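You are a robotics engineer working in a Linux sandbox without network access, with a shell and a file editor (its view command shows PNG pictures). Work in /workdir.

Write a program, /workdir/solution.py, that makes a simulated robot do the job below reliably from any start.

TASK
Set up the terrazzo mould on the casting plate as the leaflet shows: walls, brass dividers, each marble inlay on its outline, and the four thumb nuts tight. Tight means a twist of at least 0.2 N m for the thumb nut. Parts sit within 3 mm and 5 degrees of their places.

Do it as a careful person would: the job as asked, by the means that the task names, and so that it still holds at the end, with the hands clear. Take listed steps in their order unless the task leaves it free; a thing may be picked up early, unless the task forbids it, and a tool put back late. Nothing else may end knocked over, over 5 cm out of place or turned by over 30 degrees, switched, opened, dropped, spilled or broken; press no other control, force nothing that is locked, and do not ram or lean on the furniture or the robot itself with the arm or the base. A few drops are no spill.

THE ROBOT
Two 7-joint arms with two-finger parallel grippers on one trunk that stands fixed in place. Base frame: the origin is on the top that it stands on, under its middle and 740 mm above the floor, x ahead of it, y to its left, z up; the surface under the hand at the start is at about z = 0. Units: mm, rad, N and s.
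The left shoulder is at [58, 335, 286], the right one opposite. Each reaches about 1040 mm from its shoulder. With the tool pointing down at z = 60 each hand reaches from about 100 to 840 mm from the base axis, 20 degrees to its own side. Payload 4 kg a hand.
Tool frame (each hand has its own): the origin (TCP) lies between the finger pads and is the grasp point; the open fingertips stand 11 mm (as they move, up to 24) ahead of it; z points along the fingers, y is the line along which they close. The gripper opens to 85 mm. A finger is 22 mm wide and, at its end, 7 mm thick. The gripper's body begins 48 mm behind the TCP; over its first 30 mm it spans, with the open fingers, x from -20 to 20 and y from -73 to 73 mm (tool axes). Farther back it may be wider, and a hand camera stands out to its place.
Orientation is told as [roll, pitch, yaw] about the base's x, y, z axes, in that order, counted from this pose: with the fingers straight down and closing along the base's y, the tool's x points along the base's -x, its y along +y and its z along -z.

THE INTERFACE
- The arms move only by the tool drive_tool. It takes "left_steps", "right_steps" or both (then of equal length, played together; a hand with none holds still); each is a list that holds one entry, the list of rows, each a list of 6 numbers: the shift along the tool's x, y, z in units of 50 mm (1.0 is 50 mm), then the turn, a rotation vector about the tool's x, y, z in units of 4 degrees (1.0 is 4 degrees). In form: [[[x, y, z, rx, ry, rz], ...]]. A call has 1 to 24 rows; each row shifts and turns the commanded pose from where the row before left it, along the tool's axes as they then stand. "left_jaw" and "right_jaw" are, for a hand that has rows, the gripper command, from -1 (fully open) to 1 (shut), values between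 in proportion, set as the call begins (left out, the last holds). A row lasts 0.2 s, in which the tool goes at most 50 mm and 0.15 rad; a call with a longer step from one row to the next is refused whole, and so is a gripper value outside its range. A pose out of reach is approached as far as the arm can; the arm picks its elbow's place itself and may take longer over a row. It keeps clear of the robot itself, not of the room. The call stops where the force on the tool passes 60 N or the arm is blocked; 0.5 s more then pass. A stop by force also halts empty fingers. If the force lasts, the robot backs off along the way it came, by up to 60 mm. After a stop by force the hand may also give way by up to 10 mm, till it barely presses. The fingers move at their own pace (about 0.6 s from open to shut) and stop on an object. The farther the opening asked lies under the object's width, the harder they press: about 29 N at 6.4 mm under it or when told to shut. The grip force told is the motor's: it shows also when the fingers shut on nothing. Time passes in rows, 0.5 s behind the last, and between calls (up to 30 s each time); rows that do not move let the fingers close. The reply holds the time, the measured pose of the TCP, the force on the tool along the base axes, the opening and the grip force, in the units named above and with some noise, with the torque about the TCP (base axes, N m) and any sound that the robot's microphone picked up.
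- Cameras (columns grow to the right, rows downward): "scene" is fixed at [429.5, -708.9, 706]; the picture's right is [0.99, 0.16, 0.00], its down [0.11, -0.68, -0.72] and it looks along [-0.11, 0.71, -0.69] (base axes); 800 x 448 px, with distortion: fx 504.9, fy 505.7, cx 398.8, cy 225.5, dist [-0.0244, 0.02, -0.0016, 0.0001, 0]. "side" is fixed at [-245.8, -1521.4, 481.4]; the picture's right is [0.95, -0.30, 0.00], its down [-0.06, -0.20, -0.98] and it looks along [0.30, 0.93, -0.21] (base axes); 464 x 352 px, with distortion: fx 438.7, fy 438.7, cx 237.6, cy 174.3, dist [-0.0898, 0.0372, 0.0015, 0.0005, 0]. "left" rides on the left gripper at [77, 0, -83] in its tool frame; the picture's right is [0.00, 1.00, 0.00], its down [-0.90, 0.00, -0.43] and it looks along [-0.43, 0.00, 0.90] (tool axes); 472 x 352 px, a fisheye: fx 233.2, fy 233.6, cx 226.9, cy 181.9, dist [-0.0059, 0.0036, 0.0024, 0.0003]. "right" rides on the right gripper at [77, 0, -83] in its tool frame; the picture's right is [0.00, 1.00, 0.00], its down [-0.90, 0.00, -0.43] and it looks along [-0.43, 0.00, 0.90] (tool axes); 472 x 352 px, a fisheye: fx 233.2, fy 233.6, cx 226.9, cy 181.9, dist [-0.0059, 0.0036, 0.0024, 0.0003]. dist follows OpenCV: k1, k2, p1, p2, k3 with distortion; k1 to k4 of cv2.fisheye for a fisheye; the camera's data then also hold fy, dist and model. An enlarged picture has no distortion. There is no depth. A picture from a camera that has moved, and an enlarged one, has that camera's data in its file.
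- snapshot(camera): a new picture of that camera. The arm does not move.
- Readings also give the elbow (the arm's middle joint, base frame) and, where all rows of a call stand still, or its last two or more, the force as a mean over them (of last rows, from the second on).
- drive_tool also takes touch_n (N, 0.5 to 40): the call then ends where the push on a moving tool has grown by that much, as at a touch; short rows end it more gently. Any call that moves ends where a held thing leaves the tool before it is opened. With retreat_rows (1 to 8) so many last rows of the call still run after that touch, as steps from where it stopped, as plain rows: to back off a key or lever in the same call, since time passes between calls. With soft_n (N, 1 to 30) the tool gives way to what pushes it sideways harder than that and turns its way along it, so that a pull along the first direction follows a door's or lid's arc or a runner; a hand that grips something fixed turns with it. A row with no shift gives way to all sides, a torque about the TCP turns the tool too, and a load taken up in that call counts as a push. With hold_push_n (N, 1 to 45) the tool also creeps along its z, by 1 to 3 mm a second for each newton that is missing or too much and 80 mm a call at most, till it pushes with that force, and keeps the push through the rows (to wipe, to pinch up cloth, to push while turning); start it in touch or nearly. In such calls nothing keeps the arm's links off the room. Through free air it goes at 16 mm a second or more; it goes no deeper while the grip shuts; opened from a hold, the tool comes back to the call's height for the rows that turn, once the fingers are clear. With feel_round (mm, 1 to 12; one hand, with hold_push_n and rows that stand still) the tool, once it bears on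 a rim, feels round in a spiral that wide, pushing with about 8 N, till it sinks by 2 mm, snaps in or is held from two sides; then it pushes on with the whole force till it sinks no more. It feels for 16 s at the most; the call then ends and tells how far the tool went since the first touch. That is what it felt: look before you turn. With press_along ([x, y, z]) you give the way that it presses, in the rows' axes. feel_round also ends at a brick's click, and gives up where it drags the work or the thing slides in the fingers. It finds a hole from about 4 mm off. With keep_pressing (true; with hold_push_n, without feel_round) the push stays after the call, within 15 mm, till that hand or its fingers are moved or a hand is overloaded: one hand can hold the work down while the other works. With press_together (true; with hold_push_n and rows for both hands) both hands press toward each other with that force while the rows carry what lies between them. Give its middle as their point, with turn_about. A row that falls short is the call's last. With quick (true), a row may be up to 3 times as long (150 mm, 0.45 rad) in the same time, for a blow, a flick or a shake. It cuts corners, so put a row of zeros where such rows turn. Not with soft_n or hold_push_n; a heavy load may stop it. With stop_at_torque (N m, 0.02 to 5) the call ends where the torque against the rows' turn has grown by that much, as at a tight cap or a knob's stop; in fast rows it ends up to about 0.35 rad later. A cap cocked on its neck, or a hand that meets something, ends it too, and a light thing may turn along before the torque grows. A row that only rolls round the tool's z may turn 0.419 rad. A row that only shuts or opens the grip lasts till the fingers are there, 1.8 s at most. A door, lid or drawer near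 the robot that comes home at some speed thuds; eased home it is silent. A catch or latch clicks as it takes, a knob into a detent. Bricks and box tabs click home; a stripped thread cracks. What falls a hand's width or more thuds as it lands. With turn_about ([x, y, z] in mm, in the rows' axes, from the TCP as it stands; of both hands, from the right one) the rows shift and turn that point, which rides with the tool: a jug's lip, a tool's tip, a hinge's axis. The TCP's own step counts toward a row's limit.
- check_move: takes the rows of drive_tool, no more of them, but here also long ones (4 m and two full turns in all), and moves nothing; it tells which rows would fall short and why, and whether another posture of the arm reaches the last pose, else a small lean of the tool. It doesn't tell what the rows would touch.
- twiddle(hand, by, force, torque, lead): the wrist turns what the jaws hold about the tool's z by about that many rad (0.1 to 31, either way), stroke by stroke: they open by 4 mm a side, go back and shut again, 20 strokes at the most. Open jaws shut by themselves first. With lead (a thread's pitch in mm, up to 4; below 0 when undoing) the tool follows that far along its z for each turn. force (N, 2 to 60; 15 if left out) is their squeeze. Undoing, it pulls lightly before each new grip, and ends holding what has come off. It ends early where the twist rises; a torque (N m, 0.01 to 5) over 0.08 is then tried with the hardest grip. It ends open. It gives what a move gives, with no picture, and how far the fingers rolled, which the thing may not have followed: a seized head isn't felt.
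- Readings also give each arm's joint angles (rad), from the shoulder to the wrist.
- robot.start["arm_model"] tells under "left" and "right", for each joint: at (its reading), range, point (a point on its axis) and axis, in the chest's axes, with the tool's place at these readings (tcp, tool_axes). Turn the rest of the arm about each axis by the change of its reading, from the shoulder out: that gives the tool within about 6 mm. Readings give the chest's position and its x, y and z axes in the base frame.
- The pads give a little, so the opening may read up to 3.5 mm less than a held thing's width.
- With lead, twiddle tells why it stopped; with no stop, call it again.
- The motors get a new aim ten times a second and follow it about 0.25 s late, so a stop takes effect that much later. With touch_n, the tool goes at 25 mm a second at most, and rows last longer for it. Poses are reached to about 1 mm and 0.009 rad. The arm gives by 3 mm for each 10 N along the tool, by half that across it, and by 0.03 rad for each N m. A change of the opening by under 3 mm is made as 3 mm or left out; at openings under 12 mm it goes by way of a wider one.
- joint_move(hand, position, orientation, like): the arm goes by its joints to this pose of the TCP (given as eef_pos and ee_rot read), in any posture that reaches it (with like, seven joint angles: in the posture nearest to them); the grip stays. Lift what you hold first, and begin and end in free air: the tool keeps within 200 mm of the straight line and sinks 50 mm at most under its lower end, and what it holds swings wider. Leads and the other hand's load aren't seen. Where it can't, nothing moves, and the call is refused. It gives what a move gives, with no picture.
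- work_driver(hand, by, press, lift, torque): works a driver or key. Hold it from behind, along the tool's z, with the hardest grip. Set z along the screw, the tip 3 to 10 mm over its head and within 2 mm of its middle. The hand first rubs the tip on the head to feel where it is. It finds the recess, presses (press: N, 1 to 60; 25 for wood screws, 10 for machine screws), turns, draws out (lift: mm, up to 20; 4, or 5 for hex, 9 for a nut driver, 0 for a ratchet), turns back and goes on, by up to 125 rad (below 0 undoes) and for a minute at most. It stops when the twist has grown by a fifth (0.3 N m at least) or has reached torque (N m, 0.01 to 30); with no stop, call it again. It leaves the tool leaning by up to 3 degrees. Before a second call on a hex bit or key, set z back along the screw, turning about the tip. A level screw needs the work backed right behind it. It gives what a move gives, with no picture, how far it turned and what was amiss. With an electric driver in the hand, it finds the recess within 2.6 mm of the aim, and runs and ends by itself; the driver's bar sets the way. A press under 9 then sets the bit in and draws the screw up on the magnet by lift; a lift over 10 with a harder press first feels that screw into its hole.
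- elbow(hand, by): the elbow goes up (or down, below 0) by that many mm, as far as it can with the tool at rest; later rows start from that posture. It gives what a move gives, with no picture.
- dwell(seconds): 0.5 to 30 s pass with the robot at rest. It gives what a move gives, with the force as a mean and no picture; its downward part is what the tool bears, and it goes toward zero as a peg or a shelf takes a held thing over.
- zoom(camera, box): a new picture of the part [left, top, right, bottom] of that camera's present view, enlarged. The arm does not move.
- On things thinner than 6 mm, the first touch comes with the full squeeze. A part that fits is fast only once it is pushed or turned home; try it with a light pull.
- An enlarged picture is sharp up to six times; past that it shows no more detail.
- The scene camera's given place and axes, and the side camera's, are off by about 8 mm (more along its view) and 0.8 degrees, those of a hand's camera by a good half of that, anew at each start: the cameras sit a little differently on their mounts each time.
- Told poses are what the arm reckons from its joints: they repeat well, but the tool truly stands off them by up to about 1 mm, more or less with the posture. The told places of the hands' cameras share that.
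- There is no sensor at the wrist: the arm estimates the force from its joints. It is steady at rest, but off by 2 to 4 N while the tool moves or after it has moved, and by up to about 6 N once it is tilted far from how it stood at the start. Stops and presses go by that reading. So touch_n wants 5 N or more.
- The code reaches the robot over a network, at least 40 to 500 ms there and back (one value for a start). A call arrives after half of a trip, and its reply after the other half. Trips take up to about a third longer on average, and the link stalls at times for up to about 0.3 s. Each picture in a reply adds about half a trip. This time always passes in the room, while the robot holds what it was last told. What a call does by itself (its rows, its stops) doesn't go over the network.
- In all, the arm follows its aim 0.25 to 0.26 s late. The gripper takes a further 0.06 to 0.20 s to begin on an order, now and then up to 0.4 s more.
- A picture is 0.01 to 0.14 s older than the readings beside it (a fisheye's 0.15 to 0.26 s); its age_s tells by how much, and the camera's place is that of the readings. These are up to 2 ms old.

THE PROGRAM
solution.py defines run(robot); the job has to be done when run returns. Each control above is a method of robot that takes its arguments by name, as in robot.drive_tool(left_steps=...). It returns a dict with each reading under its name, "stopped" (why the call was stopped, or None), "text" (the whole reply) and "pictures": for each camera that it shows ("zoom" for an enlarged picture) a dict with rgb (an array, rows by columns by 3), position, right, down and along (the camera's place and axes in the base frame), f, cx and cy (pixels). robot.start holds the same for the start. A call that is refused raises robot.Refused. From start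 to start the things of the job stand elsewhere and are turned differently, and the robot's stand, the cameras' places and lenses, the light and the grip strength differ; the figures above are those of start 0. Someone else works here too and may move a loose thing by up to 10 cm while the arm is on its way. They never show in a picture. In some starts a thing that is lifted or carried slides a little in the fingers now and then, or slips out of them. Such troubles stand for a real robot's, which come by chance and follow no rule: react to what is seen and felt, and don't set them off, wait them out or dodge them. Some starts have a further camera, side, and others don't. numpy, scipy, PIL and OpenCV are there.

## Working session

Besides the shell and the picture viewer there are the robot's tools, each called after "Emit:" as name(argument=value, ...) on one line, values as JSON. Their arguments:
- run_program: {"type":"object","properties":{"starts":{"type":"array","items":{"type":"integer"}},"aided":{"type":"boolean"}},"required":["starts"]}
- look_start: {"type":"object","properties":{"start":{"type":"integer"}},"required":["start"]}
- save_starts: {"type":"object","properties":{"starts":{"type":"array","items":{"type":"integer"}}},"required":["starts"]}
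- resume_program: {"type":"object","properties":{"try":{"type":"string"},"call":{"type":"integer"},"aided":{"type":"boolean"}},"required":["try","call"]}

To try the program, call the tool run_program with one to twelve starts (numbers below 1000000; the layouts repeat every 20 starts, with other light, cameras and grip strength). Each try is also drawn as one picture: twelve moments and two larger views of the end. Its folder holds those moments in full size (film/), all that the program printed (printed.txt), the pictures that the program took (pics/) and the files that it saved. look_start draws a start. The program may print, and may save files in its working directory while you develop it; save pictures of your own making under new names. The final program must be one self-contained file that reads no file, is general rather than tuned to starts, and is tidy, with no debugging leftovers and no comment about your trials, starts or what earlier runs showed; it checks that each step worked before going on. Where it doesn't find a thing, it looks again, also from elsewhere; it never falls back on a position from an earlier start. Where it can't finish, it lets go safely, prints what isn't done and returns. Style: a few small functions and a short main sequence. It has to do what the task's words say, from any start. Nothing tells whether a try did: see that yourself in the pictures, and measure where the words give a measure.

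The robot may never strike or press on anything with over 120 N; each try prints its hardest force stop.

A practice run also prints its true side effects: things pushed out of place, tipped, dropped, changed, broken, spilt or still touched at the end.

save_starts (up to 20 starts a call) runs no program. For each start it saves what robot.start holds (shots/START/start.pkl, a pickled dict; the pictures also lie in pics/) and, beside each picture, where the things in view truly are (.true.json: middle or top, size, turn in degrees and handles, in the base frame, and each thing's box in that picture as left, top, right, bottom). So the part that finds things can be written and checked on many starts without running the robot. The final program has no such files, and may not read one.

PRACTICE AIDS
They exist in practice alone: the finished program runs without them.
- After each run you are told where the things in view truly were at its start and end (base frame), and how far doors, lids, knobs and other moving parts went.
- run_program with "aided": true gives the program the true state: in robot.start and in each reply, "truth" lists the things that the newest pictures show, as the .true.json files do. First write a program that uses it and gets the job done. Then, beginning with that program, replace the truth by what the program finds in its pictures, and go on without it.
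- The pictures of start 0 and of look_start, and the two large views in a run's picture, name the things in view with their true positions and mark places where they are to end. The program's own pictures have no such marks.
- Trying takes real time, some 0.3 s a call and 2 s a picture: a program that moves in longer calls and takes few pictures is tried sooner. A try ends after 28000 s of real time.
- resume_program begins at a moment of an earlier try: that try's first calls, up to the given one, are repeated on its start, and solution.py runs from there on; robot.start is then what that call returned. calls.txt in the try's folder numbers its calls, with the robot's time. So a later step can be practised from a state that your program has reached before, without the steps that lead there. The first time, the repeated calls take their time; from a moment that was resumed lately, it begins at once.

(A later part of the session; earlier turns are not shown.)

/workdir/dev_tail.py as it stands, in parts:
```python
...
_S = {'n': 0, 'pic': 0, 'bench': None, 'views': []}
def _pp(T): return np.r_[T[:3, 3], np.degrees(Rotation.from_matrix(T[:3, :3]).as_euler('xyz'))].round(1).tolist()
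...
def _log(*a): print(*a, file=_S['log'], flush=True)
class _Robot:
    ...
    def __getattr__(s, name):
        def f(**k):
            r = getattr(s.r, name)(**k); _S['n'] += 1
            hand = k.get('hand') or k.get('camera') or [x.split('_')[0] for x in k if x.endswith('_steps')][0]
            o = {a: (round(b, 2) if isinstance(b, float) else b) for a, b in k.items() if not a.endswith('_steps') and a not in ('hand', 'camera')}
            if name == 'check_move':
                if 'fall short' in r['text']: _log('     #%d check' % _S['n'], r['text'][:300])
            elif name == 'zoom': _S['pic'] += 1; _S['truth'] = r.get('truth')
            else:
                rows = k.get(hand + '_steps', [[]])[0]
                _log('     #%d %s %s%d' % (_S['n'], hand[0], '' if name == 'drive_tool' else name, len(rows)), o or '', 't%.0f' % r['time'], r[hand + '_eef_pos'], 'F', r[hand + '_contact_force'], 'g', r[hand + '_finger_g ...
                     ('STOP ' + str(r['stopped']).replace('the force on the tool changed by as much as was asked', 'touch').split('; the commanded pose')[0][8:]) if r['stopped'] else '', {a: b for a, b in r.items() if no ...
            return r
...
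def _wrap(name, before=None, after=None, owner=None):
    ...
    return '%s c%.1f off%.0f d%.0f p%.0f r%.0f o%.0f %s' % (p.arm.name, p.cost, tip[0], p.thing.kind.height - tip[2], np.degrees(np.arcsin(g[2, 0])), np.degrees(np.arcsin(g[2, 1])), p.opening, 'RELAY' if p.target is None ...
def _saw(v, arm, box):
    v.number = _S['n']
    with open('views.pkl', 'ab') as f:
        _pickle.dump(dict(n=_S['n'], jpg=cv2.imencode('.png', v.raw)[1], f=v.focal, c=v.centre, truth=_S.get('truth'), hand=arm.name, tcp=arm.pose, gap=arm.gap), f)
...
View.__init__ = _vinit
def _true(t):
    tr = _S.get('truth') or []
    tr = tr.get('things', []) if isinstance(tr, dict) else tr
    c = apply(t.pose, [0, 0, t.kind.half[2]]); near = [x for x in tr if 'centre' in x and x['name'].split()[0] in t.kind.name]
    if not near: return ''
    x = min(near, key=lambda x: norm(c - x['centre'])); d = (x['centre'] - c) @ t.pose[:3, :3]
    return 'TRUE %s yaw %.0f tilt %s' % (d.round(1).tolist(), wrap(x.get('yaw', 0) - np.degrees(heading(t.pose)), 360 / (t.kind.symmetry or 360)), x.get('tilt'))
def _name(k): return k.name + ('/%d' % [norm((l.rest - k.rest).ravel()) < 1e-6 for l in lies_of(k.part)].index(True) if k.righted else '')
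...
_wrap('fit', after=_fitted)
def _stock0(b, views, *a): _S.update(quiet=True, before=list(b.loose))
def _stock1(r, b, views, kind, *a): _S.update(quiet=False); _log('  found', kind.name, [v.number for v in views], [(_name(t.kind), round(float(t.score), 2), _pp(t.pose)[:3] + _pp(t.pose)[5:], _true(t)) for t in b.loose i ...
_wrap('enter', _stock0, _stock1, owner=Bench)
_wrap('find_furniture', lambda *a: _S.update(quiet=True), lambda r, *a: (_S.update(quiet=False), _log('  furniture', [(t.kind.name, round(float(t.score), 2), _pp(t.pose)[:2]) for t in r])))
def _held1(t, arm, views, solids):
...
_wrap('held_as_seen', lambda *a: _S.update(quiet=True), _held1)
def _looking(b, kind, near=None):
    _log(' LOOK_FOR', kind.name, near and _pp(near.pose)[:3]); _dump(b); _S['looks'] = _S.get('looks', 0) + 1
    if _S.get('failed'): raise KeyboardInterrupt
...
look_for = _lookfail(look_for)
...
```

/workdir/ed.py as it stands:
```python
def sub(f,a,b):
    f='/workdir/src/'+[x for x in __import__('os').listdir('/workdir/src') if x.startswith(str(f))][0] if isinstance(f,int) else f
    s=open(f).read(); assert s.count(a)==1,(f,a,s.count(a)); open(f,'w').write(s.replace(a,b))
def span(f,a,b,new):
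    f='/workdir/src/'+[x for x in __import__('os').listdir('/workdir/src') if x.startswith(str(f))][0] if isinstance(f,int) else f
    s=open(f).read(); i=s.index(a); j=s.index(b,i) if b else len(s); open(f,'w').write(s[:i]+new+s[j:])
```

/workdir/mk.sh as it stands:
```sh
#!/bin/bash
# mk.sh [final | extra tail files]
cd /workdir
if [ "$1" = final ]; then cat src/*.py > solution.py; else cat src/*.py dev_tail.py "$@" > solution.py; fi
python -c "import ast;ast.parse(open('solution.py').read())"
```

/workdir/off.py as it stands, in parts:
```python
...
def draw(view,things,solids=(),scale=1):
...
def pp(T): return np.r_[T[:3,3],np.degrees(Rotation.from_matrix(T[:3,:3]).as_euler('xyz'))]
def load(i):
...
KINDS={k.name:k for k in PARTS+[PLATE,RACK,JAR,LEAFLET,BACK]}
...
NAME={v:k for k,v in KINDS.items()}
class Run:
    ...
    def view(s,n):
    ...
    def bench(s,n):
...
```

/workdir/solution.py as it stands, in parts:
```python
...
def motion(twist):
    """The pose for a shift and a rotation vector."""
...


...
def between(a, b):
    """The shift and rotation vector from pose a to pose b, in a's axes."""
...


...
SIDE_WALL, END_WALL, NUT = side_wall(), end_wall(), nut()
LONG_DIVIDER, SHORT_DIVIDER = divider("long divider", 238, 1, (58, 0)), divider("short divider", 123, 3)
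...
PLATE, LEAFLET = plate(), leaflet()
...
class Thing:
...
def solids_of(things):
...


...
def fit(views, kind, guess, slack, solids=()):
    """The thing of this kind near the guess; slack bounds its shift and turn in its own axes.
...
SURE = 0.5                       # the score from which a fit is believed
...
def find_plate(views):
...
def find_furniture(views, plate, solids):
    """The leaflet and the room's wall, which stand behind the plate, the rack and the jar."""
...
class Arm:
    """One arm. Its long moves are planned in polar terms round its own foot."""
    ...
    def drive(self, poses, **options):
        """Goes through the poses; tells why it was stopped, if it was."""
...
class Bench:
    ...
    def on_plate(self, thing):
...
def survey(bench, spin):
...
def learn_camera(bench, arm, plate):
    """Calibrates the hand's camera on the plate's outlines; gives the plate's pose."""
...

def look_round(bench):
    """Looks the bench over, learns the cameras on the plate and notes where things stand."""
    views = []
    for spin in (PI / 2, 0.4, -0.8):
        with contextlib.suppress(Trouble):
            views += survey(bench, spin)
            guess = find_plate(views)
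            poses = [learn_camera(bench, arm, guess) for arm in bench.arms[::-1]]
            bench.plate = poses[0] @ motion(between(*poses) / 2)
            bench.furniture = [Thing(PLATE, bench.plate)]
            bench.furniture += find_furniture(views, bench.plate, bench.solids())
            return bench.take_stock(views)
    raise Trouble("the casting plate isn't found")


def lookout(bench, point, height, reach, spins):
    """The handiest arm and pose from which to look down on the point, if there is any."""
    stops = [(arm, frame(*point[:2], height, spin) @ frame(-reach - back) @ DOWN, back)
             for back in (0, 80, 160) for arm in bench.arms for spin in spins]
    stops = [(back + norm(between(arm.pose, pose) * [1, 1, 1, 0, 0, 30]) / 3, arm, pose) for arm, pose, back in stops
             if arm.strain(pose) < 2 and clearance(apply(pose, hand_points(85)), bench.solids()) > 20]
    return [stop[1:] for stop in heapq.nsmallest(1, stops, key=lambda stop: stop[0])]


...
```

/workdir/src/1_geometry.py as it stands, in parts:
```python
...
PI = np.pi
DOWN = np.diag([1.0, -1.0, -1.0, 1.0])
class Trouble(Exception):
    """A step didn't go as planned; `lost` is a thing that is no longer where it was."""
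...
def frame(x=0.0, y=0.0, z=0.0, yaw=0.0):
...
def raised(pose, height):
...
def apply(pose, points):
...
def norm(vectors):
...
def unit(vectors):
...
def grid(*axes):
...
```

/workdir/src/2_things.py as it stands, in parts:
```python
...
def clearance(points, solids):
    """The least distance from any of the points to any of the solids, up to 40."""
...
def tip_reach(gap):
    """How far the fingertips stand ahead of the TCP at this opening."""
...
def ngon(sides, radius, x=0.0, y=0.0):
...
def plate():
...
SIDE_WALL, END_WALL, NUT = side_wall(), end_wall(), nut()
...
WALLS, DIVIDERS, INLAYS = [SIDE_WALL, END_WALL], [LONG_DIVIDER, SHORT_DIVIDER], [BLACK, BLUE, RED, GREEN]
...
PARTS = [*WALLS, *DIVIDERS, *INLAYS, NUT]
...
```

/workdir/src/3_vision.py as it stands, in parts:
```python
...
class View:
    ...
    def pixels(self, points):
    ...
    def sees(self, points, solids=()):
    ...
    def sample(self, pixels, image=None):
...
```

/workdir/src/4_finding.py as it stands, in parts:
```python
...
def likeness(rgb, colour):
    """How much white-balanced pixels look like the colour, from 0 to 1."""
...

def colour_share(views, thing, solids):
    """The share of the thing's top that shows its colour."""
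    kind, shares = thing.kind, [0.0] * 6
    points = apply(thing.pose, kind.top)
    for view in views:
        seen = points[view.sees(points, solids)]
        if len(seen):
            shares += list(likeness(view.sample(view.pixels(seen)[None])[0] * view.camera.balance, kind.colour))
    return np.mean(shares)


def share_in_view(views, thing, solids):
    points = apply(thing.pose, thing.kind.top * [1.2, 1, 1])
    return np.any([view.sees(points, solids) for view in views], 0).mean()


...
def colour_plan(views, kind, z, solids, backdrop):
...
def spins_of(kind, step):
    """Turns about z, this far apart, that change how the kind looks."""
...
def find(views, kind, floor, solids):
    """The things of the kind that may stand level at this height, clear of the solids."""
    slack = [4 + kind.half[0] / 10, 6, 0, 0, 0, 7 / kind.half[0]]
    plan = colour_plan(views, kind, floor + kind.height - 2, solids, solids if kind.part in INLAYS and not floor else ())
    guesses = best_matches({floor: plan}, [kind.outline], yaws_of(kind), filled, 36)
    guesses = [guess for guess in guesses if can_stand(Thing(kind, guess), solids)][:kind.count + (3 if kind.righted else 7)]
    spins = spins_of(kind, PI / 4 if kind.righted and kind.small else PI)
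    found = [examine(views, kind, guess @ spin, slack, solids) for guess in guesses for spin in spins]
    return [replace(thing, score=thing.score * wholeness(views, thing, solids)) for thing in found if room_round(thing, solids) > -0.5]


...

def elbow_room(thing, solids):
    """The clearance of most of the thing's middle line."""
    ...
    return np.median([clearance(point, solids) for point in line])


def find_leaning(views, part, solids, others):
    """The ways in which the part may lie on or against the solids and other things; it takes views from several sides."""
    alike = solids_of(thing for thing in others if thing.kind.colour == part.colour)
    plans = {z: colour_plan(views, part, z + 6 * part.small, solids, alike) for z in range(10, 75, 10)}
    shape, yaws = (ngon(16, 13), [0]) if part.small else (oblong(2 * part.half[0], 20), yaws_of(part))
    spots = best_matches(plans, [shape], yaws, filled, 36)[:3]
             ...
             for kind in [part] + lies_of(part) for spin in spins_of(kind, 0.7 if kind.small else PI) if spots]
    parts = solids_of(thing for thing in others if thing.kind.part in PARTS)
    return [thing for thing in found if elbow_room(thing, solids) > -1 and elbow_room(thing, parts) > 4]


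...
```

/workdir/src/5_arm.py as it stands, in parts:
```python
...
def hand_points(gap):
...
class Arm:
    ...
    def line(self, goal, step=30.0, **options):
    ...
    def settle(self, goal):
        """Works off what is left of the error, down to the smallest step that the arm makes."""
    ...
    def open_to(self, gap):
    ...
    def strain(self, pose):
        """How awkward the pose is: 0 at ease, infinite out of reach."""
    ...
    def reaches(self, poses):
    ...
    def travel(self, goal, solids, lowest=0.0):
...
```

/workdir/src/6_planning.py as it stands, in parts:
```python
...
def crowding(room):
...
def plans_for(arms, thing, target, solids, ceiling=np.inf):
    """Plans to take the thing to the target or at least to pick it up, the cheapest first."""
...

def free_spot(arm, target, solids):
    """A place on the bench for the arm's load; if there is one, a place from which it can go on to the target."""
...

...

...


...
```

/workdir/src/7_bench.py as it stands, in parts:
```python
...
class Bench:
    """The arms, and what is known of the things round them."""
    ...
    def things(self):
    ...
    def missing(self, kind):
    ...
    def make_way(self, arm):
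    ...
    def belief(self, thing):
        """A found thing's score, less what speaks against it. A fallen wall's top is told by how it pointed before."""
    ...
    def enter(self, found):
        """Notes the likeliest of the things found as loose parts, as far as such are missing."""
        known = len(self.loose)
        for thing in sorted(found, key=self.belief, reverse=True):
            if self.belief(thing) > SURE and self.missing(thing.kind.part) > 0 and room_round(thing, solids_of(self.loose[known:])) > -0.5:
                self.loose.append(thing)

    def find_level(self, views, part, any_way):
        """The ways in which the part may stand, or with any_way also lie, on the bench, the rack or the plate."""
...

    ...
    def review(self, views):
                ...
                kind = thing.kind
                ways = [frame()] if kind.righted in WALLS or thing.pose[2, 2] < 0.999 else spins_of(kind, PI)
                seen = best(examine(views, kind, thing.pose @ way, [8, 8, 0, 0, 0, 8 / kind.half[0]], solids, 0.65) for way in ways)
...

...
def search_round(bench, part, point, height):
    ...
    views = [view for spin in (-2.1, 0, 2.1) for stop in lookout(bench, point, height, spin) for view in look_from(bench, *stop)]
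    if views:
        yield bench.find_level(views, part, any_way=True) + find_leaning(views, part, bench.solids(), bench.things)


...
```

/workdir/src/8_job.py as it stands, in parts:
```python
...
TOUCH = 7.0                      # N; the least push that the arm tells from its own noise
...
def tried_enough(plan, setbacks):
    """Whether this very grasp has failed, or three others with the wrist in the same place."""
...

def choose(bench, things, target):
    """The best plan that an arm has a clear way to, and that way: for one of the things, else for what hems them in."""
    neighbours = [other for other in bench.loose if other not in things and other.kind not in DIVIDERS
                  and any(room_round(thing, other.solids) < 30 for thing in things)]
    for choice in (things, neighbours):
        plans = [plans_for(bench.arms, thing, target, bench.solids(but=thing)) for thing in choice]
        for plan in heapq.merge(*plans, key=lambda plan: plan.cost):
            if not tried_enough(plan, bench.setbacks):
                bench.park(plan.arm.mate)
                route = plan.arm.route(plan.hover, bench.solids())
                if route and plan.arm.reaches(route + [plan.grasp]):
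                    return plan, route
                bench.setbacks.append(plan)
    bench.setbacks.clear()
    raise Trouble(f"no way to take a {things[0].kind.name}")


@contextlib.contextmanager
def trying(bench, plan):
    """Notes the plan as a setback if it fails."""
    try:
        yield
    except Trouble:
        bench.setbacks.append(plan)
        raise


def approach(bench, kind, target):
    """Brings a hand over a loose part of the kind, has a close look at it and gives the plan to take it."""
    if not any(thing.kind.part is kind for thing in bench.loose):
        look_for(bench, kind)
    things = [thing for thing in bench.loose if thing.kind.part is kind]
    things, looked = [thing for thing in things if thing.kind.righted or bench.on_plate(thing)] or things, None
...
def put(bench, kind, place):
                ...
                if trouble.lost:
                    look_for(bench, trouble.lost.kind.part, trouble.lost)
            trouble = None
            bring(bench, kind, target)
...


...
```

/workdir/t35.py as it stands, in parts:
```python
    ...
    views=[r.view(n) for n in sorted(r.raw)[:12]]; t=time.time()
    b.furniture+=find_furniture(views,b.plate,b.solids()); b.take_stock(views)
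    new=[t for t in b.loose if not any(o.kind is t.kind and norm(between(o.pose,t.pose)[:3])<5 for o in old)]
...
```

```bash
cd /workdir && python - <<'E'
from ed import *
sub(7,"ways = [frame()] if kind.righted in WALLS or thing.pose[2, 2] < 0.999 else spins_of(kind, PI)","ways = [frame()] if kind.righted in WALLS else spins_of(kind, PI)")
span(8,'def choose(','@contextlib','''def choose(bench, things, target):
    """The best plan to take one of the things that an arm has a clear way to, and that way."""
    plans = [plans_for(bench.arms, thing, target, bench.solids(but=thing)) for thing in things]
    for plan in heapq.merge(*plans, key=lambda plan: plan.cost):
        if not tried_enough(plan, bench.setbacks):
            bench.make_way(plan.arm)
            route = plan.arm.route(plan.hover, bench.solids())
            if route and plan.arm.reaches(route + [plan.grasp]):
                return plan, route
            bench.setbacks.append(plan)
    bench.setbacks.clear()
    drag_clear(bench, things[0])
    raise Trouble(f"the {things[0].kind.name} was out of the fingers' reach", things[0])


def drag_clear(bench, thing):
    """Presses the shut fingertips on the thing and draws it to where it has more room."""
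    solids = bench.solids(but=thing)
    shift = way_out(thing, solids)
    arm, press = pressing(bench.arms, thing, shift, solids)
    bench.make_way(arm)
    arm.open_to(0)
    arm.travel(raised(press, 30), bench.solids())
    arm.settle(raised(press, 8))
    bench.loose.remove(thing)
    thing.pose = frame(*shift) @ thing.pose
    if arm.line(raised(press, -10), step=1.5, touch_n=TOUCH):
        arm.line(frame(*shift) @ arm.pose, step=2, hold_push_n=TOUCH + 1)
    arm.line(raised(arm.pose, 40), step=6)


''')
sub(8,'''                    look_for(bench, trouble.lost.kind.part, trouble.lost)
''','''                    bench.lost = trouble.lost
                    look_for(bench, bench.lost.kind.part)
''')
sub(6,'''def free_spot(''','''def way_out(thing, solids):
    """The level shift along which a hemmed-in thing slides to the most room."""
    foot = apply(thing.pose, thing.kind.skin)
    floor = min((solid_top(solid) for solid in solids), default=0)
    foot[:, 2] = foot[:, 2].min() + 3
    solids = [solid for solid in solids if apply(solid.pose, grid(*np.outer(solid.half, (-1, 1))))[:, 2].max() > foot[0, 2] + 1]
    options = [(clearance(foot, solids), np.zeros(3))]
    for direction in np.c_[ngon(24, 1), np.zeros(24)]:
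        for length in np.arange(3, 30 + thing.kind.half[0] / 2, 3):
            room = clearance(foot + direction * length, solids)
            if room < min(0, options[0][0]) - 1:
                break
            options.append((min(room, 25) - 0.05 * length, direction * length))
    return max(options, key=lambda option: option[0])[1]


def pressing(arms, thing, shift, solids):
    """The arm and the tool's pose for pressing on top of the thing all along the shift."""
    kind, options = thing.kind, []
    axis = np.argmax(np.abs(thing.pose[2, :3]))
    top = apply(thing.pose, [0, 0, kind.half[2]]) + [0, 0, kind.half[axis] / abs(thing.pose[2, axis])]
    for arm, ahead, spin in itertools.product(arms, (0, 3), np.arange(24) * PI / 12):
        pose = frame(*top + ahead * unit(shift), spin) @ DOWN @ frame(z=-tip_reach(0))
        hand = apply(pose, hand_points(0)) + np.outer((0, 0.5, 1), shift)[:, None] + (0, 0, 0.5)
        options.append((arm.strain(pose) + arm.strain(raised(pose, 40)) + crowding(clearance(hand, solids)) + 0.1 * ahead, arm, pose))
    cost, arm, pose = min(options, key=lambda option: option[0])
    if cost == np.inf or not shift.any():
        raise Trouble(f"no way to take the {kind.name}")
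    return arm, pose


def free_spot(''')
sub(6,'''    floor = min((solid_top(solid) for solid in solids), default=0)
''','')
s=open('dev_tail.py').read()
a=s.index('def _stock0'); b=s.index("_wrap('find_furniture'")
s=s[:a]+'''def _quiet(f):
    def g(*a, **k):
        q = _S.get('quiet'); _S['quiet'] = True; _S['seen'] = [v.number for v in a[1 if isinstance(a[0], Bench) else 0]]
        try: return f(*a, **k)
        finally: _S['quiet'] = q
    return g
Bench.find_level = _quiet(Bench.find_level); find_leaning = _quiet(find_leaning)
def _brief(t): return (_name(t.kind), round(float(t.score), 2), np.round(_pp(t.pose)).astype(int).tolist(), _true(t))
def _stock1(r, b, found):
    new = [t for t in b.loose if t not in _S['before']]
    _log('  found', found[0].kind.name if found else '', _S['seen'], [_brief(t) for t in new], 'next', [_brief(t)[:3] for t in sorted(found, key=lambda t: -t.score) if t not in new][:2] if b.lost else '')
_wrap('enter', lambda b, found: _S.update(before=list(b.loose)), _stock1, owner=Bench)
_wrap('way_out', after=lambda r, t, s: _log('  DRAG', _brief(t), r))
_wrap('unwind', lambda a: _log('  UNWIND'), owner=Arm)
'''+s[b:]
s=s.replace("def _looking(b, kind, near=None):\n","def _looking(b, kind):\n    near = b.lost\n")
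s=s.replace("def _saw(v, arm, box):\n","def _saw(v, arm, box):\n    _S.setdefault('all', {}).update({(x['name'], tuple(x['centre'])): _S['n'] for x in (_S.get('truth') or []) if 'centre' in x})\n" if 0 else "def _saw(v, arm, box):\n")
s=s.replace("_S['pic'] += 1; _S['truth'] = r.get('truth')","_S['pic'] += 1; _S['truth'] = r.get('truth'); _S['recent'] = (_S.get('recent', []) + [r.get('truth') or []])[-6:]")
s=s.replace("    tr = _S.get('truth') or []\n","    tr = sum(_S.get('recent', []), []) if wide else _S.get('truth') or []\n").replace("def _true(t):","def _true(t, wide=False):").replace("tolist(), _true(t))\ndef _stock1","tolist(), _true(t, True))\ndef _stock1").replace("x['name'].split()[0] in t.kind.name","x['name'].split()[0] in t.kind.name")
open('dev_tail.py','w').write(s)
E
cat t35.py; sed -i 's/b.take_stock(views)/[b.enter(b.find_level(views,p,False)) for p in PARTS]/' t35.py; (python t35.py 013_11 013_14 013_15 013_16 013_18 017_0 > /tmp/a.txt 2>&1 &  python t35.py 017_1 017_2 017_3 017_4 017_6 017_9 > /tmp/b.txt 2>&1; wait); cat /tmp/a.txt /tmp/b.txt | cut -c1-260
```

```text
# surveys with the new take_stock
from off import *
for tag in sys.argv[1:]:
    r=Run(tag); st=r.states[0]; b=r.bench(st['n']); old=b.loose; b.loose=[]; oldf=b.furniture; b.furniture=b.furniture[:1]
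    views=[r.view(n) for n in sorted(r.raw)[:12]]; t=time.time()
    b.furniture+=find_furniture(views,b.plate,b.solids()); b.take_stock(views)
    new=[t for t in b.loose if not any(o.kind is t.kind and norm(between(o.pose,t.pose)[:3])<5 for o in old)]
    print(tag,[(t.kind.name[:4],round(float(t.score),2)) for t in b.furniture[1:]],'missing',[k.name for k in PARTS if b.missing(k)],'old',len(old),'new',[(t.kind.name,pp(t.pose)[:2].round()) for t in new],'endwall',[round(float(t.score),2) for t in b.loose if t.kind is END_WALL],'min %.2f'%min(t.score for t in b.loose),'%.0fs'%(time.time()-t),flush=True)
013_11 [('leaf', 0.65), ('wall', 0.86), ('rack', 0.58), ('jar', 0.5)] missing ['red square inlay'] old 20 new [] endwall [0.87, 0.55] min 0.55 48s
013_14 [('leaf', 0.62), ('wall', 0.66), ('rack', 0.52), ('jar', 0.48)] missing ['end wall'] old 19 new [] endwall [0.87] min 0.63 50s
013_15 [('leaf', 0.85), ('wall', 0.93), ('rack', 0.51), ('jar', 0.48)] missing ['thumb nut'] old 19 new [] endwall [0.81, 0.79] min 0.74 49s
013_16 [('leaf', 0.72), ('wall', 0.84), ('rack', 0.47), ('jar', 0.43)] missing [] old 20 new [] endwall [0.89, 0.74] min 0.54 47s
013_18 [('leaf', 0.76), ('wall', 0.65), ('rack', 0.62), ('jar', 0.49)] missing [] old 20 new [] endwall [0.81, 0.53] min 0.53 47s
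017_0 [('leaf', 0.7), ('wall', 0.84), ('rack', 0.55), ('jar', 0.4)] missing [] old 20 new [] endwall [0.82, 0.53] min 0.53 47s
017_1 [('leaf', 0.87), ('wall', 0.83), ('rack', 0.65), ('jar', 0.41)] missing [] old 20 new [] endwall [0.85, 0.84] min 0.70 46s
017_2 [('leaf', 0.86), ('wall', 0.86), ('rack', 0.55), ('jar', 0.5)] missing [] old 20 new [] endwall [0.87, 0.86] min 0.76 50s
017_3 [('leaf', 0.9), ('wall', 0.85), ('rack', 0.67), ('jar', 0.44)] missing [] old 20 new [] endwall [0.89, 0.89] min 0.68 50s
017_4 [('leaf', 0.83), ('wall', 0.84), ('rack', 0.66), ('jar', 0.45)] missing [] old 20 new [] endwall [0.83, 0.83] min 0.73 44s
017_6 [('leaf', 0.69), ('wall', 0.81), ('rack', 0.58), ('jar', 0.4)] missing [] old 20 new [] endwall [0.85, 0.82] min 0.69 49s
017_9 [('leaf', 0.7), ('wall', 0.58), ('rack', 0.65), ('jar', 0.46)] missing [] old 20 new [] endwall [0.68, 0.58] min 0.58 47s
```

```bash
cd /workdir && cat > t62.py <<'E'
from off import *
tiles=[]
for tag,name in (('013_11','red square inlay'),('013_14','end wall'),('013_15','thumb nut'),('013_18','end wall'),('017_0','end wall'),('013_11','end wall')):
    r=Run(tag); st=r.states[0]; b=r.bench(st['n']); k=KINDS[name]; allv=b.loose; b.loose=[t for t in allv if PARTS.index(t.kind)<PARTS.index(k)]
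    views=[r.view(n) for n in sorted(r.raw)[:12]]
    F=sorted(find(views,k,0,b.solids()),key=lambda t:-t.score)
    T={tuple(x['centre']):x['yaw'] for v in views for x in (v.truth or []) if x['name'] in name or x['name'].split()[0] in name}
    print(tag,name,T,'plate',b.plate[:2,3].round()); print('   ',[(pp(t.pose)[[0,1,5]].round().tolist(),round(float(t.score),2),round(float(share_in_view(views,t,b.solids())),2)) for t in F[:k.count*2+1]])
    t=[t for t in F if all(norm((t.pose-u.pose)[:2,3])>15 for u in F[:1])][k.count-2 if k is not NUT else 2]
    vs=sorted(views,key=lambda v:-v.sees(apply(t.pose,k.top),b.solids()).sum())[:1]
    for v in vs:
        im=draw(v,[t],b.solids(),2); c=(v.pixels(t.pose[:3,3])*2).astype(int); im=np.pad(im,((200,200),(200,200),(0,0))); tiles.append(im[c[1]:c[1]+400,c[0]:c[0]+400])
cv2.imwrite('v/a.png',np.vstack([np.hstack(tiles[:3]),np.hstack(tiles[3:])]))
E
python t62.py
```

```text
013_11 red square inlay {(279.0, -421.0, 12.0): 99.0, (187.0, -550.0, 12.0): 16.0} plate [ 385. -200.]
    [([279.0, -422.0, 9.0], 0.82, 1.0), ([187.0, -550.0, 16.0], 0.45, 1.0)]
013_14 end wall {(362.0, 174.0, 14.0): -162.0, (173.0, 159.0, 14.0): 34.0} plate [ 385. -200.]
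    [([361.0, 174.0, -162.0], 0.87, 1.0), ([361.0, 174.0, 18.0], 0.71, 1.0), ([173.0, 158.0, 36.0], 0.41, 1.0), ([173.0, 158.0, -144.0], 0.36, 1.0), ([677.0, 367.0, -173.0], 0.11, 1.0)]
013_15 thumb nut {} plate [285.  -0.]
    [([347.0, 180.0, 0.0], 0.83, 1.0), ([-27.0, 232.0, -0.0], 0.82, 1.0), ([411.0, 70.0, 0.0], 0.81, 1.0), ([541.0, 341.0, -0.0], 0.21, 1.0), ([522.0, 304.0, -0.0], 0.17, 1.0)]
013_18 end wall {(219.0, 208.0, 14.0): 100.0, (514.0, 252.0, 14.0): 2.0} plate [ 385. -150.]
    [([512.0, 252.0, 2.0], 0.81, 1.0), ([512.0, 252.0, -178.0], 0.67, 1.0), ([227.0, 211.0, 101.0], 0.53, 1.0), ([227.0, 211.0, -80.0], 0.48, 1.0), ([682.0, 416.0, -179.0], 0.12, 1.0)]
017_0 end wall {(374.0, 435.0, 14.0): 167.0, (188.0, 465.0, 14.0): 68.0} plate [385.   0.]
    [([374.0, 435.0, 167.0], 0.82, 1.0), ([374.0, 435.0, -13.0], 0.66, 1.0), ([197.0, 461.0, 68.0], 0.53, 1.0), ([197.0, 461.0, -112.0], 0.52, 1.0)]
013_11 end wall {(160.0, 211.0, 14.0): 75.0, (303.0, 258.0, 14.0): 91.0} plate [ 385. -200.]
    [([302.0, 258.0, 91.0], 0.87, 1.0), ([302.0, 258.0, -89.0], 0.73, 1.0), ([169.0, 210.0, -105.0], 0.55, 1.0), ([169.0, 210.0, 75.0], 0.55, 1.0), ([570.0, 469.0, 180.0], 0.0, 1.0)]
```

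View /workdir/v/a.png

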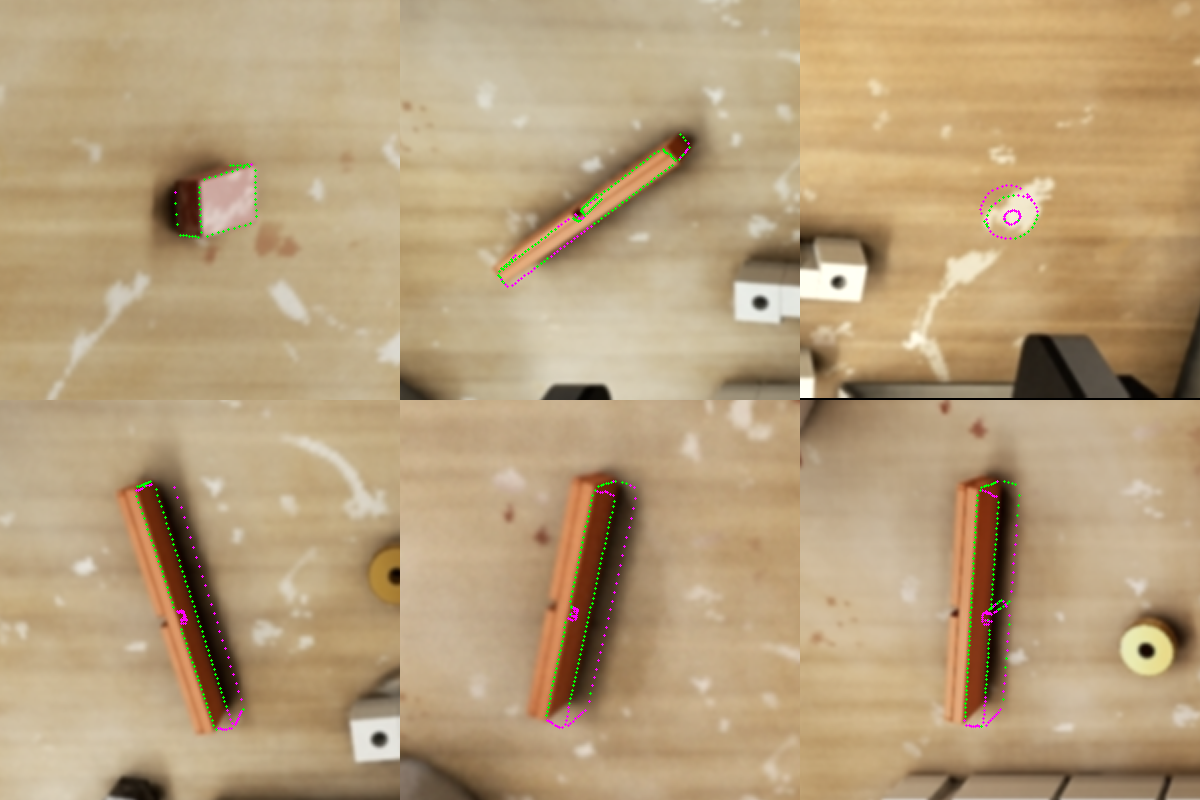

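```bash
cd /workdir && python - <<'E'
from ed import *
sub(4,"slack = [4 + kind.half[0] / 10, 6, 0, 0, 0, 7 / kind.half[0]]","slack = [4 + kind.half[0] / 10, 6 if kind.small else 13, 0, 0, 0, 7 / kind.half[0]]")
span(4,'def colour_share','def share_in_view','''def colour_share(views, thing, solids):
    """The share of the thing that shows its colour: of its top or, as that may glare, of its body."""
    kind, shares = thing.kind, []
    for points in (apply(thing.pose, kind.top), apply(thing.pose, kind.top * [1, 1, 0.2])):
        seen = [(view, view.pixels(points[view.sees(points, solids)])) for view in views]
        hits = [likeness(view.sample(pixels[None])[0] * view.camera.balance, kind.colour) for view, pixels in seen if len(pixels)]
        shares.append(np.concatenate([np.zeros(6), *hits]).mean())
    return max(shares)


''')
E
cat > t35.py <<'E'
from off import *
for tag in sys.argv[1:]:
    r=Run(tag); st=r.states[0]; b=r.bench(st['n']); old=b.loose; b.loose=[]
    views=[r.view(n) for n in sorted(r.raw)[:12]]; t=time.time(); false=[]
    T=[x for v in views for x in (v.truth or [])]
    for p in PARTS:
        F=b.find_level(views,p,False); b.enter(F); false+=[(round(float(t.score),2),t.kind.name[:9]) for t in F if all(norm((t.pose-u.pose)[:2,3])>8 for u in b.loose if u.kind is p)]
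    err=[(round(min(norm(np.array(x['centre'][:2])-t.pose[:2,3]) for x in T),1),t.kind.name[:9]) for t in b.loose if t.kind is not NUT]
    print(tag,'missing',[k.name for k in PARTS if b.missing(k)],'err',max(err),'min',sorted((round(float(t.score),2),t.kind.name[:9]) for t in b.loose)[:2],'false',sorted(false)[-2:],'%.0fs'%(time.time()-t),flush=True)
E
(python t35.py 013_11 013_14 013_15 013_16 013_18 017_0 013_13 013_17 013_19 > /tmp/a.txt 2>&1 &  python t35.py 017_1 017_2 017_3 017_4 017_6 017_9 013_10 013_12 014_5 > /tmp/b.txt 2>&1; wait); cat /tmp/a.txt /tmp/b.txt | sed 's/np.float64//g' | cut -c1-260
```

```text
013_11 missing [] err ((1.3), 'side wall') min [(0.66, 'green rou'), (0.7, 'blue roun')] false [(0.49, 'long divi'), (0.62, 'short div')] 41s
013_14 missing [] err ((1.0), 'black hex') min [(0.63, 'green rou'), (0.69, 'green rou')] false [(0.5, 'short div'), (0.55, 'short div')] 39s
013_15 missing ['thumb nut'] err ((1.8), 'short div') min [(0.74, 'red squar'), (0.75, 'green rou')] false [(0.61, 'short div'), (0.66, 'black hex')] 37s
013_16 missing [] err ((2.8), 'red squar') min [(0.54, 'long divi'), (0.57, 'green rou')] false [(0.51, 'short div'), (0.53, 'side wall')] 40s
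013_18 missing [] err ((2.0), 'end wall') min [(0.67, 'red squar'), (0.69, 'green rou')] false [(0.49, 'long divi'), (0.56, 'short div')] 41s
017_0 missing [] err ((1.2), 'side wall') min [(0.6, 'green rou'), (0.65, 'red squar')] false [(0.51, 'long divi'), (0.53, 'long divi')] 40s
013_13 missing [] err ((1.5), 'red squar') min [(0.68, 'end wall'), (0.75, 'blue roun')] false [(0.54, 'long divi'), (0.54, 'long divi')] 40s
013_17 missing [] err ((1.5), 'side wall') min [(0.76, 'long divi'), (0.8, 'green rou')] false [(0.5, 'long divi'), (0.54, 'long divi')] 45s
013_19 missing [] err ((1.8), 'green rou') min [(0.75, 'green rou'), (0.77, 'black hex')] false [(0.53, 'long divi'), (0.68, 'long divi')] 44s
017_1 missing [] err ((1.4), 'blue roun') min [(0.7, 'red squar'), (0.77, 'long divi')] false [(0.52, 'long divi'), (0.52, 'long divi')] 39s
017_2 missing [] err ((1.2), 'green rou') min [(0.76, 'green rou'), (0.77, 'red squar')] false [(0.49, 'long divi'), (0.49, 'long divi')] 39s
017_3 missing [] err ((1.2), 'green rou') min [(0.68, 'thumb nut'), (0.69, 'thumb nut')] false [(0.53, 'long divi'), (0.54, 'long divi')] 38s
017_4 missing [] err ((1.1), 'red squar') min [(0.73, 'green rou'), (0.76, 'thumb nut')] false [(0.59, 'short div'), (0.6, 'short div')] 39s
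017_6 missing [] err ((1.5), 'blue roun') min [(0.69, 'red squar'), (0.71, 'long divi')] false [(0.5, 'long divi'), (0.53, 'long divi')] 41s
017_9 missing [] err ((2.2), 'end wall') min [(0.58, 'end wall'), (0.68, 'end wall')] false [(0.52, 'long divi'), (0.56, 'short div')] 40s
013_10 missing [] err ((1.6), 'side wall') min [(0.66, 'green rou'), (0.68, 'thumb nut')] false [(0.49, 'long divi'), (0.6, 'short div')] 39s
013_12 missing [] err ((1.4), 'green rou') min [(0.69, 'thumb nut'), (0.75, 'green rou')] false [(0.48, 'long divi'), (0.51, 'long divi')] 46s
014_5 missing [] err ((2.6), 'red squar') min [(0.51, 'blue roun'), (0.61, 'red squar')] false [(0.5, 'long divi'), (0.54, 'long divi')] 42s
```

```bash
cd /workdir && cat > t63.py <<'E'
from off import *
tiles=[]
for tag in sys.argv[1:]:
    r=Run(tag); st=r.states[0]; b=r.bench(st['n']); true=[t for t in b.loose if t.kind in DIVIDERS]
    views=[r.view(n) for n in sorted(r.raw)[:12]]
    def g(t,S): return fit(views,t.kind.gripped,t.pose,[2,1,0,0,0,.005],S).score
    print(tag,'true gripped',[round(g(t,b.solids(but=t)),2) for t in true],'leaf',b.furniture[1].pose[0,3].round(),'wall',b.furniture[2].pose[0,3].round())
    for p in DIVIDERS:
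        F=sorted(b.find_level(views,p,True),key=lambda t:-t.score)[:2]
        for t in F:
            print('    ',NAME[t.kind],'%.2f g%.2f c%.2f'%(t.score,g(t,b.solids()),colour_share(views,t,b.solids())),pp(t.pose)[[0,1,2,5]].round())
        t=F[0]; v=max(views,key=lambda v:v.sees(apply(t.pose,p.top),b.solids()).sum())
        im=draw(v,[t],b.solids(),1.5); c=np.clip(v.pixels(t.pose[:3,3])*1.5,0,700).astype(int); im=np.pad(im,((200,200),(200,200),(0,0))); tiles.append(im[c[1]:c[1]+400,c[0]:c[0]+400])
cv2.imwrite('v/a.png',np.vstack([np.hstack(tiles[:4]),np.hstack(tiles[4:])]))
E
python t63.py 013_11 013_19 017_4 013_16
```

```text
013_11 true gripped [np.float32(0.82), np.float32(0.83), np.float32(0.87), np.float32(0.85)] leaf 558.0 wall 773.0
     long divider 0.48 g0.26 c0.53 [ 326. -472.   15.   -0.]
     long divider 0.46 g0.26 c0.54 [ 370. -473.   15.    0.]
     short divider 0.91 g0.75 c0.86 [ 386. -512.   15.   -0.]
     short divider 0.87 g0.79 c0.86 [ 387. -473.   15.   -0.]
013_19 true gripped [np.float32(0.81), np.float32(0.88), np.float32(0.91), np.float32(0.88)] leaf 495.0 wall 724.0
     long divider 0.49 g0.43 c0.43 [ 336. -286.   15.   -0.]
     long divider 0.48 g0.36 c0.45 [ 400. -321.    6.   -0.]
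     short divider 0.65 g0.56 c0.74 [ 335. -363.   15.  179.]
     short divider 0.54 g0.55 c0.41 [ 335. -325.   15.  179.]
017_4 true gripped [np.float32(0.78), np.float32(0.86), np.float32(0.85), np.float32(0.88)] leaf 559.0 wall 774.0
     long divider 0.60 g0.48 c0.58 [ 379. -303.    6.    0.]
     long divider 0.55 g0.38 c0.55 [ 443. -454.   15.   -0.]
     short divider 0.87 g0.76 c0.86 [ 386. -453.   15.    0.]
     short divider 0.62 g0.55 c0.64 [ 387. -414.   15.   -0.]
013_16 true gripped [np.float32(0.53), np.float32(0.81), np.float32(0.81), np.float32(0.75)] leaf 558.0 wall 773.0
     long divider 0.47 g0.43 c0.54 [ 414. -167.    0.   -1.]
     long divider 0.39 g0.30 c0.50 [ 443. -310.    6.    2.]
     short divider 0.52 g0.41 c0.51 [ 384. -355.   15.   -2.]
     short divider 0.51 g0.39 c0.66 [ 396. -167.    0.  179.]
```

View /workdir/v/a.png

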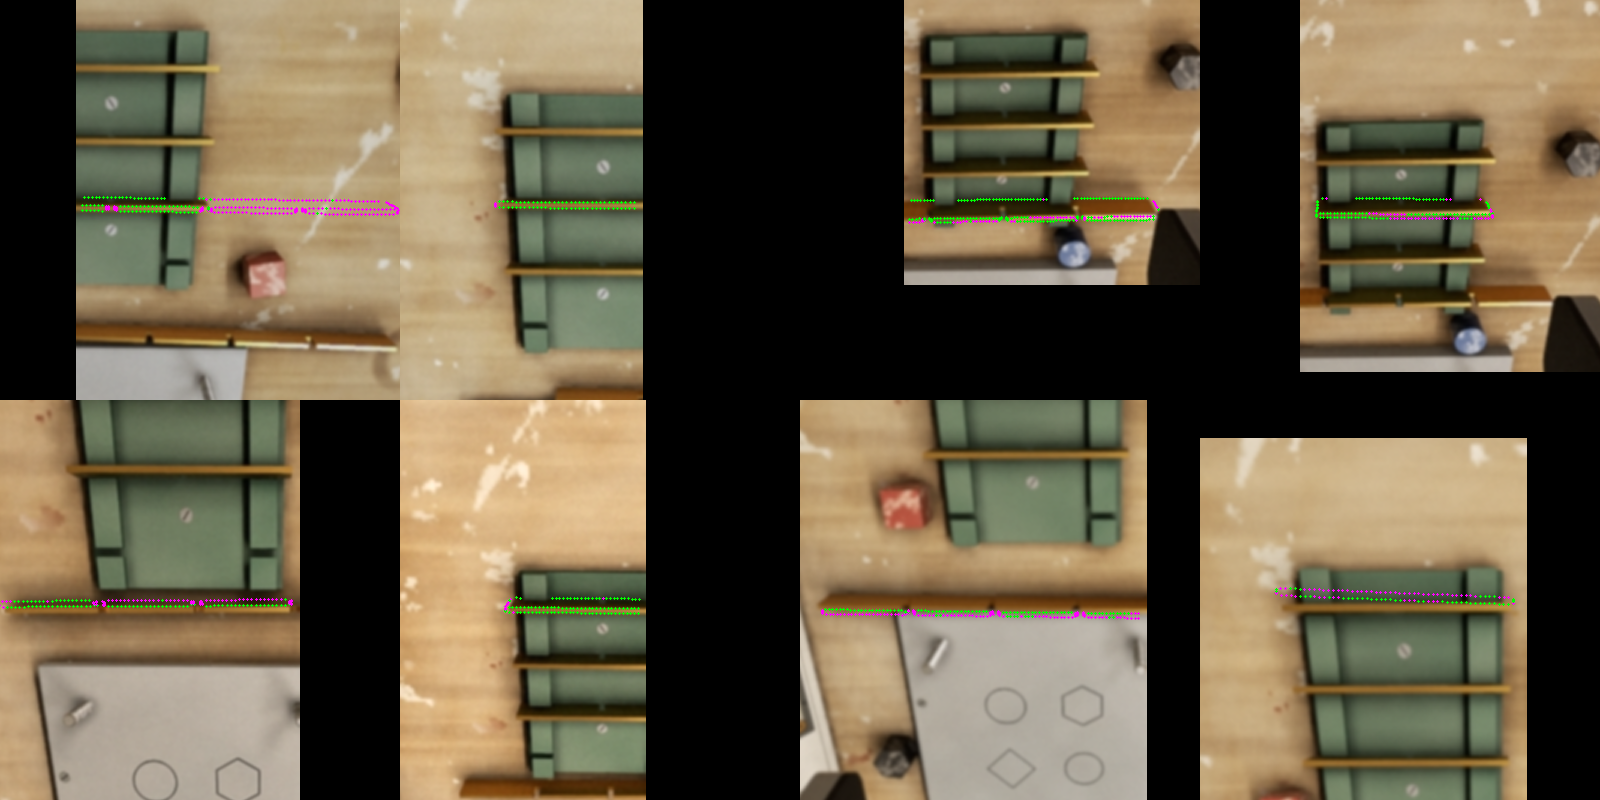

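```bash
cd /workdir && python - <<'E'
from ed import *
sub(4,'''def find_leaning(views, part, solids, others):
    """The ways in which the part may lie on or against the solids and other things; it takes views from several sides."""
    alike = solids_of(thing for thing in others if thing.kind.colour == part.colour)
    plans = {z: colour_plan(views, part, z + 6 * part.small, solids, alike) for z in range(10, 75, 10)}
''','''def find_leaning(views, part, solids, backdrop):
    """The ways in which the part may lie on or against the solids; this takes views from several sides."""
    plans = {z: colour_plan(views, part, z + 6 * part.small, solids, backdrop) for z in range(10, 75, 10)}
''')
sub(4,'''    parts = solids_of(thing for thing in others if thing.kind.part in PARTS)
    return [thing for thing in found if elbow_room(thing, solids) > -1 and elbow_room(thing, parts) > 4]
''','''    return [thing for thing in found if room_along(thing, solids) > -1]
''')
sub(4,'def elbow_room','def room_along')
span(7,'        known = len(self.loose)','    def find_level','''        for thing in sorted(found, key=self.belief, reverse=True):
            if self.belief(thing) > SURE and self.missing(thing.kind.part) > 0 and room_along(thing, solids_of(self.loose + self.placed)) > 4:
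                self.loose.append(thing)

''')
sub(7,'''    if views:
        yield bench.find_level(views, part, any_way=True) + find_leaning(views, part, bench.solids(), bench.things)
''','''    alike = solids_of(thing for thing in bench.things if thing.kind.colour == part.colour)
    if views:
        yield bench.find_level(views, part, any_way=True) + find_leaning(views, part, bench.solids(), alike)
''')
span(7,'def look_round','def lookout','''def find_bearings(bench, views):
    """Finds the plate, learns the cameras on it and notes the furniture."""
    guess = find_plate(views)
    poses = [learn_camera(bench, arm, guess) for arm in bench.arms[::-1]]
    bench.plate = poses[0] @ motion(between(*poses) / 2)
    bench.furniture = [Thing(PLATE, bench.plate)]
    bench.furniture += find_furniture(views, bench.plate, bench.solids())


def look_round(bench):
    """Looks the bench over and notes where things stand; from other sides too, as long as one is missing."""
    views = []
    for spin in (PI / 2, 0.4, -0.8):
        with contextlib.suppress(Trouble):
            views += survey(bench, spin)
            if not bench.furniture:
                find_bearings(bench, views)
            for part in filter(bench.missing, PARTS):
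                bench.enter(bench.find_level(views, part, any_way=False))
        if not any(map(bench.missing, PARTS)):
            return
    if not bench.furniture:
        raise Trouble("the casting plate isn't found")


''')
E
cat > inject_tail.py <<'E'
_rng = np.random.default_rng()
_P = {SIDE_WALL: .2, END_WALL: .2, LONG_DIVIDER: .4, SHORT_DIVIDER: .3, NUT: .35}
def _picked(r, b, plan): _S['drop'] = not _S.get('dropped') and _rng.random() < _P.get(plan.thing.kind, .25)
_wrap('pick', after=_picked)
_wrap('put', lambda *a: _S.update(dropped=False, looks=0))
_follow0 = Arm.follow
def _follow(arm, route):
    if not (arm.load and route and len(route) > 3 and _S.pop('drop', False)): return _follow0(arm, route)
    i = _rng.integers(1, len(route) - 1); _S['dropped'] = True; k = arm.load.kind
    arm.drive(route[:i])
    load, arm.load = arm.load, None
    arm.drive(route[i:i + 2], **{arm.name + '_jaw': float(1 - (arm.gap + 7) / 42.5)})
    lost = Thing(k, arm.pose @ load.pose); _log('DROP', k.name, _pp(lost.pose), 'on plate' if _S['bench'].on_plate(lost) else '')
    arm.open_to(0)
    raise Trouble('dropped', lost)
Arm.follow = _follow
def _limit(*a):
    if _S['looks'] > 5 or _time.time() - _S['t0'] > 3000: raise KeyboardInterrupt
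_wrap('look_for', _limit)
E
./mk.sh inject_tail.py; python -c "exec(open('solution.py').read())"
```

```text
(no output)
```

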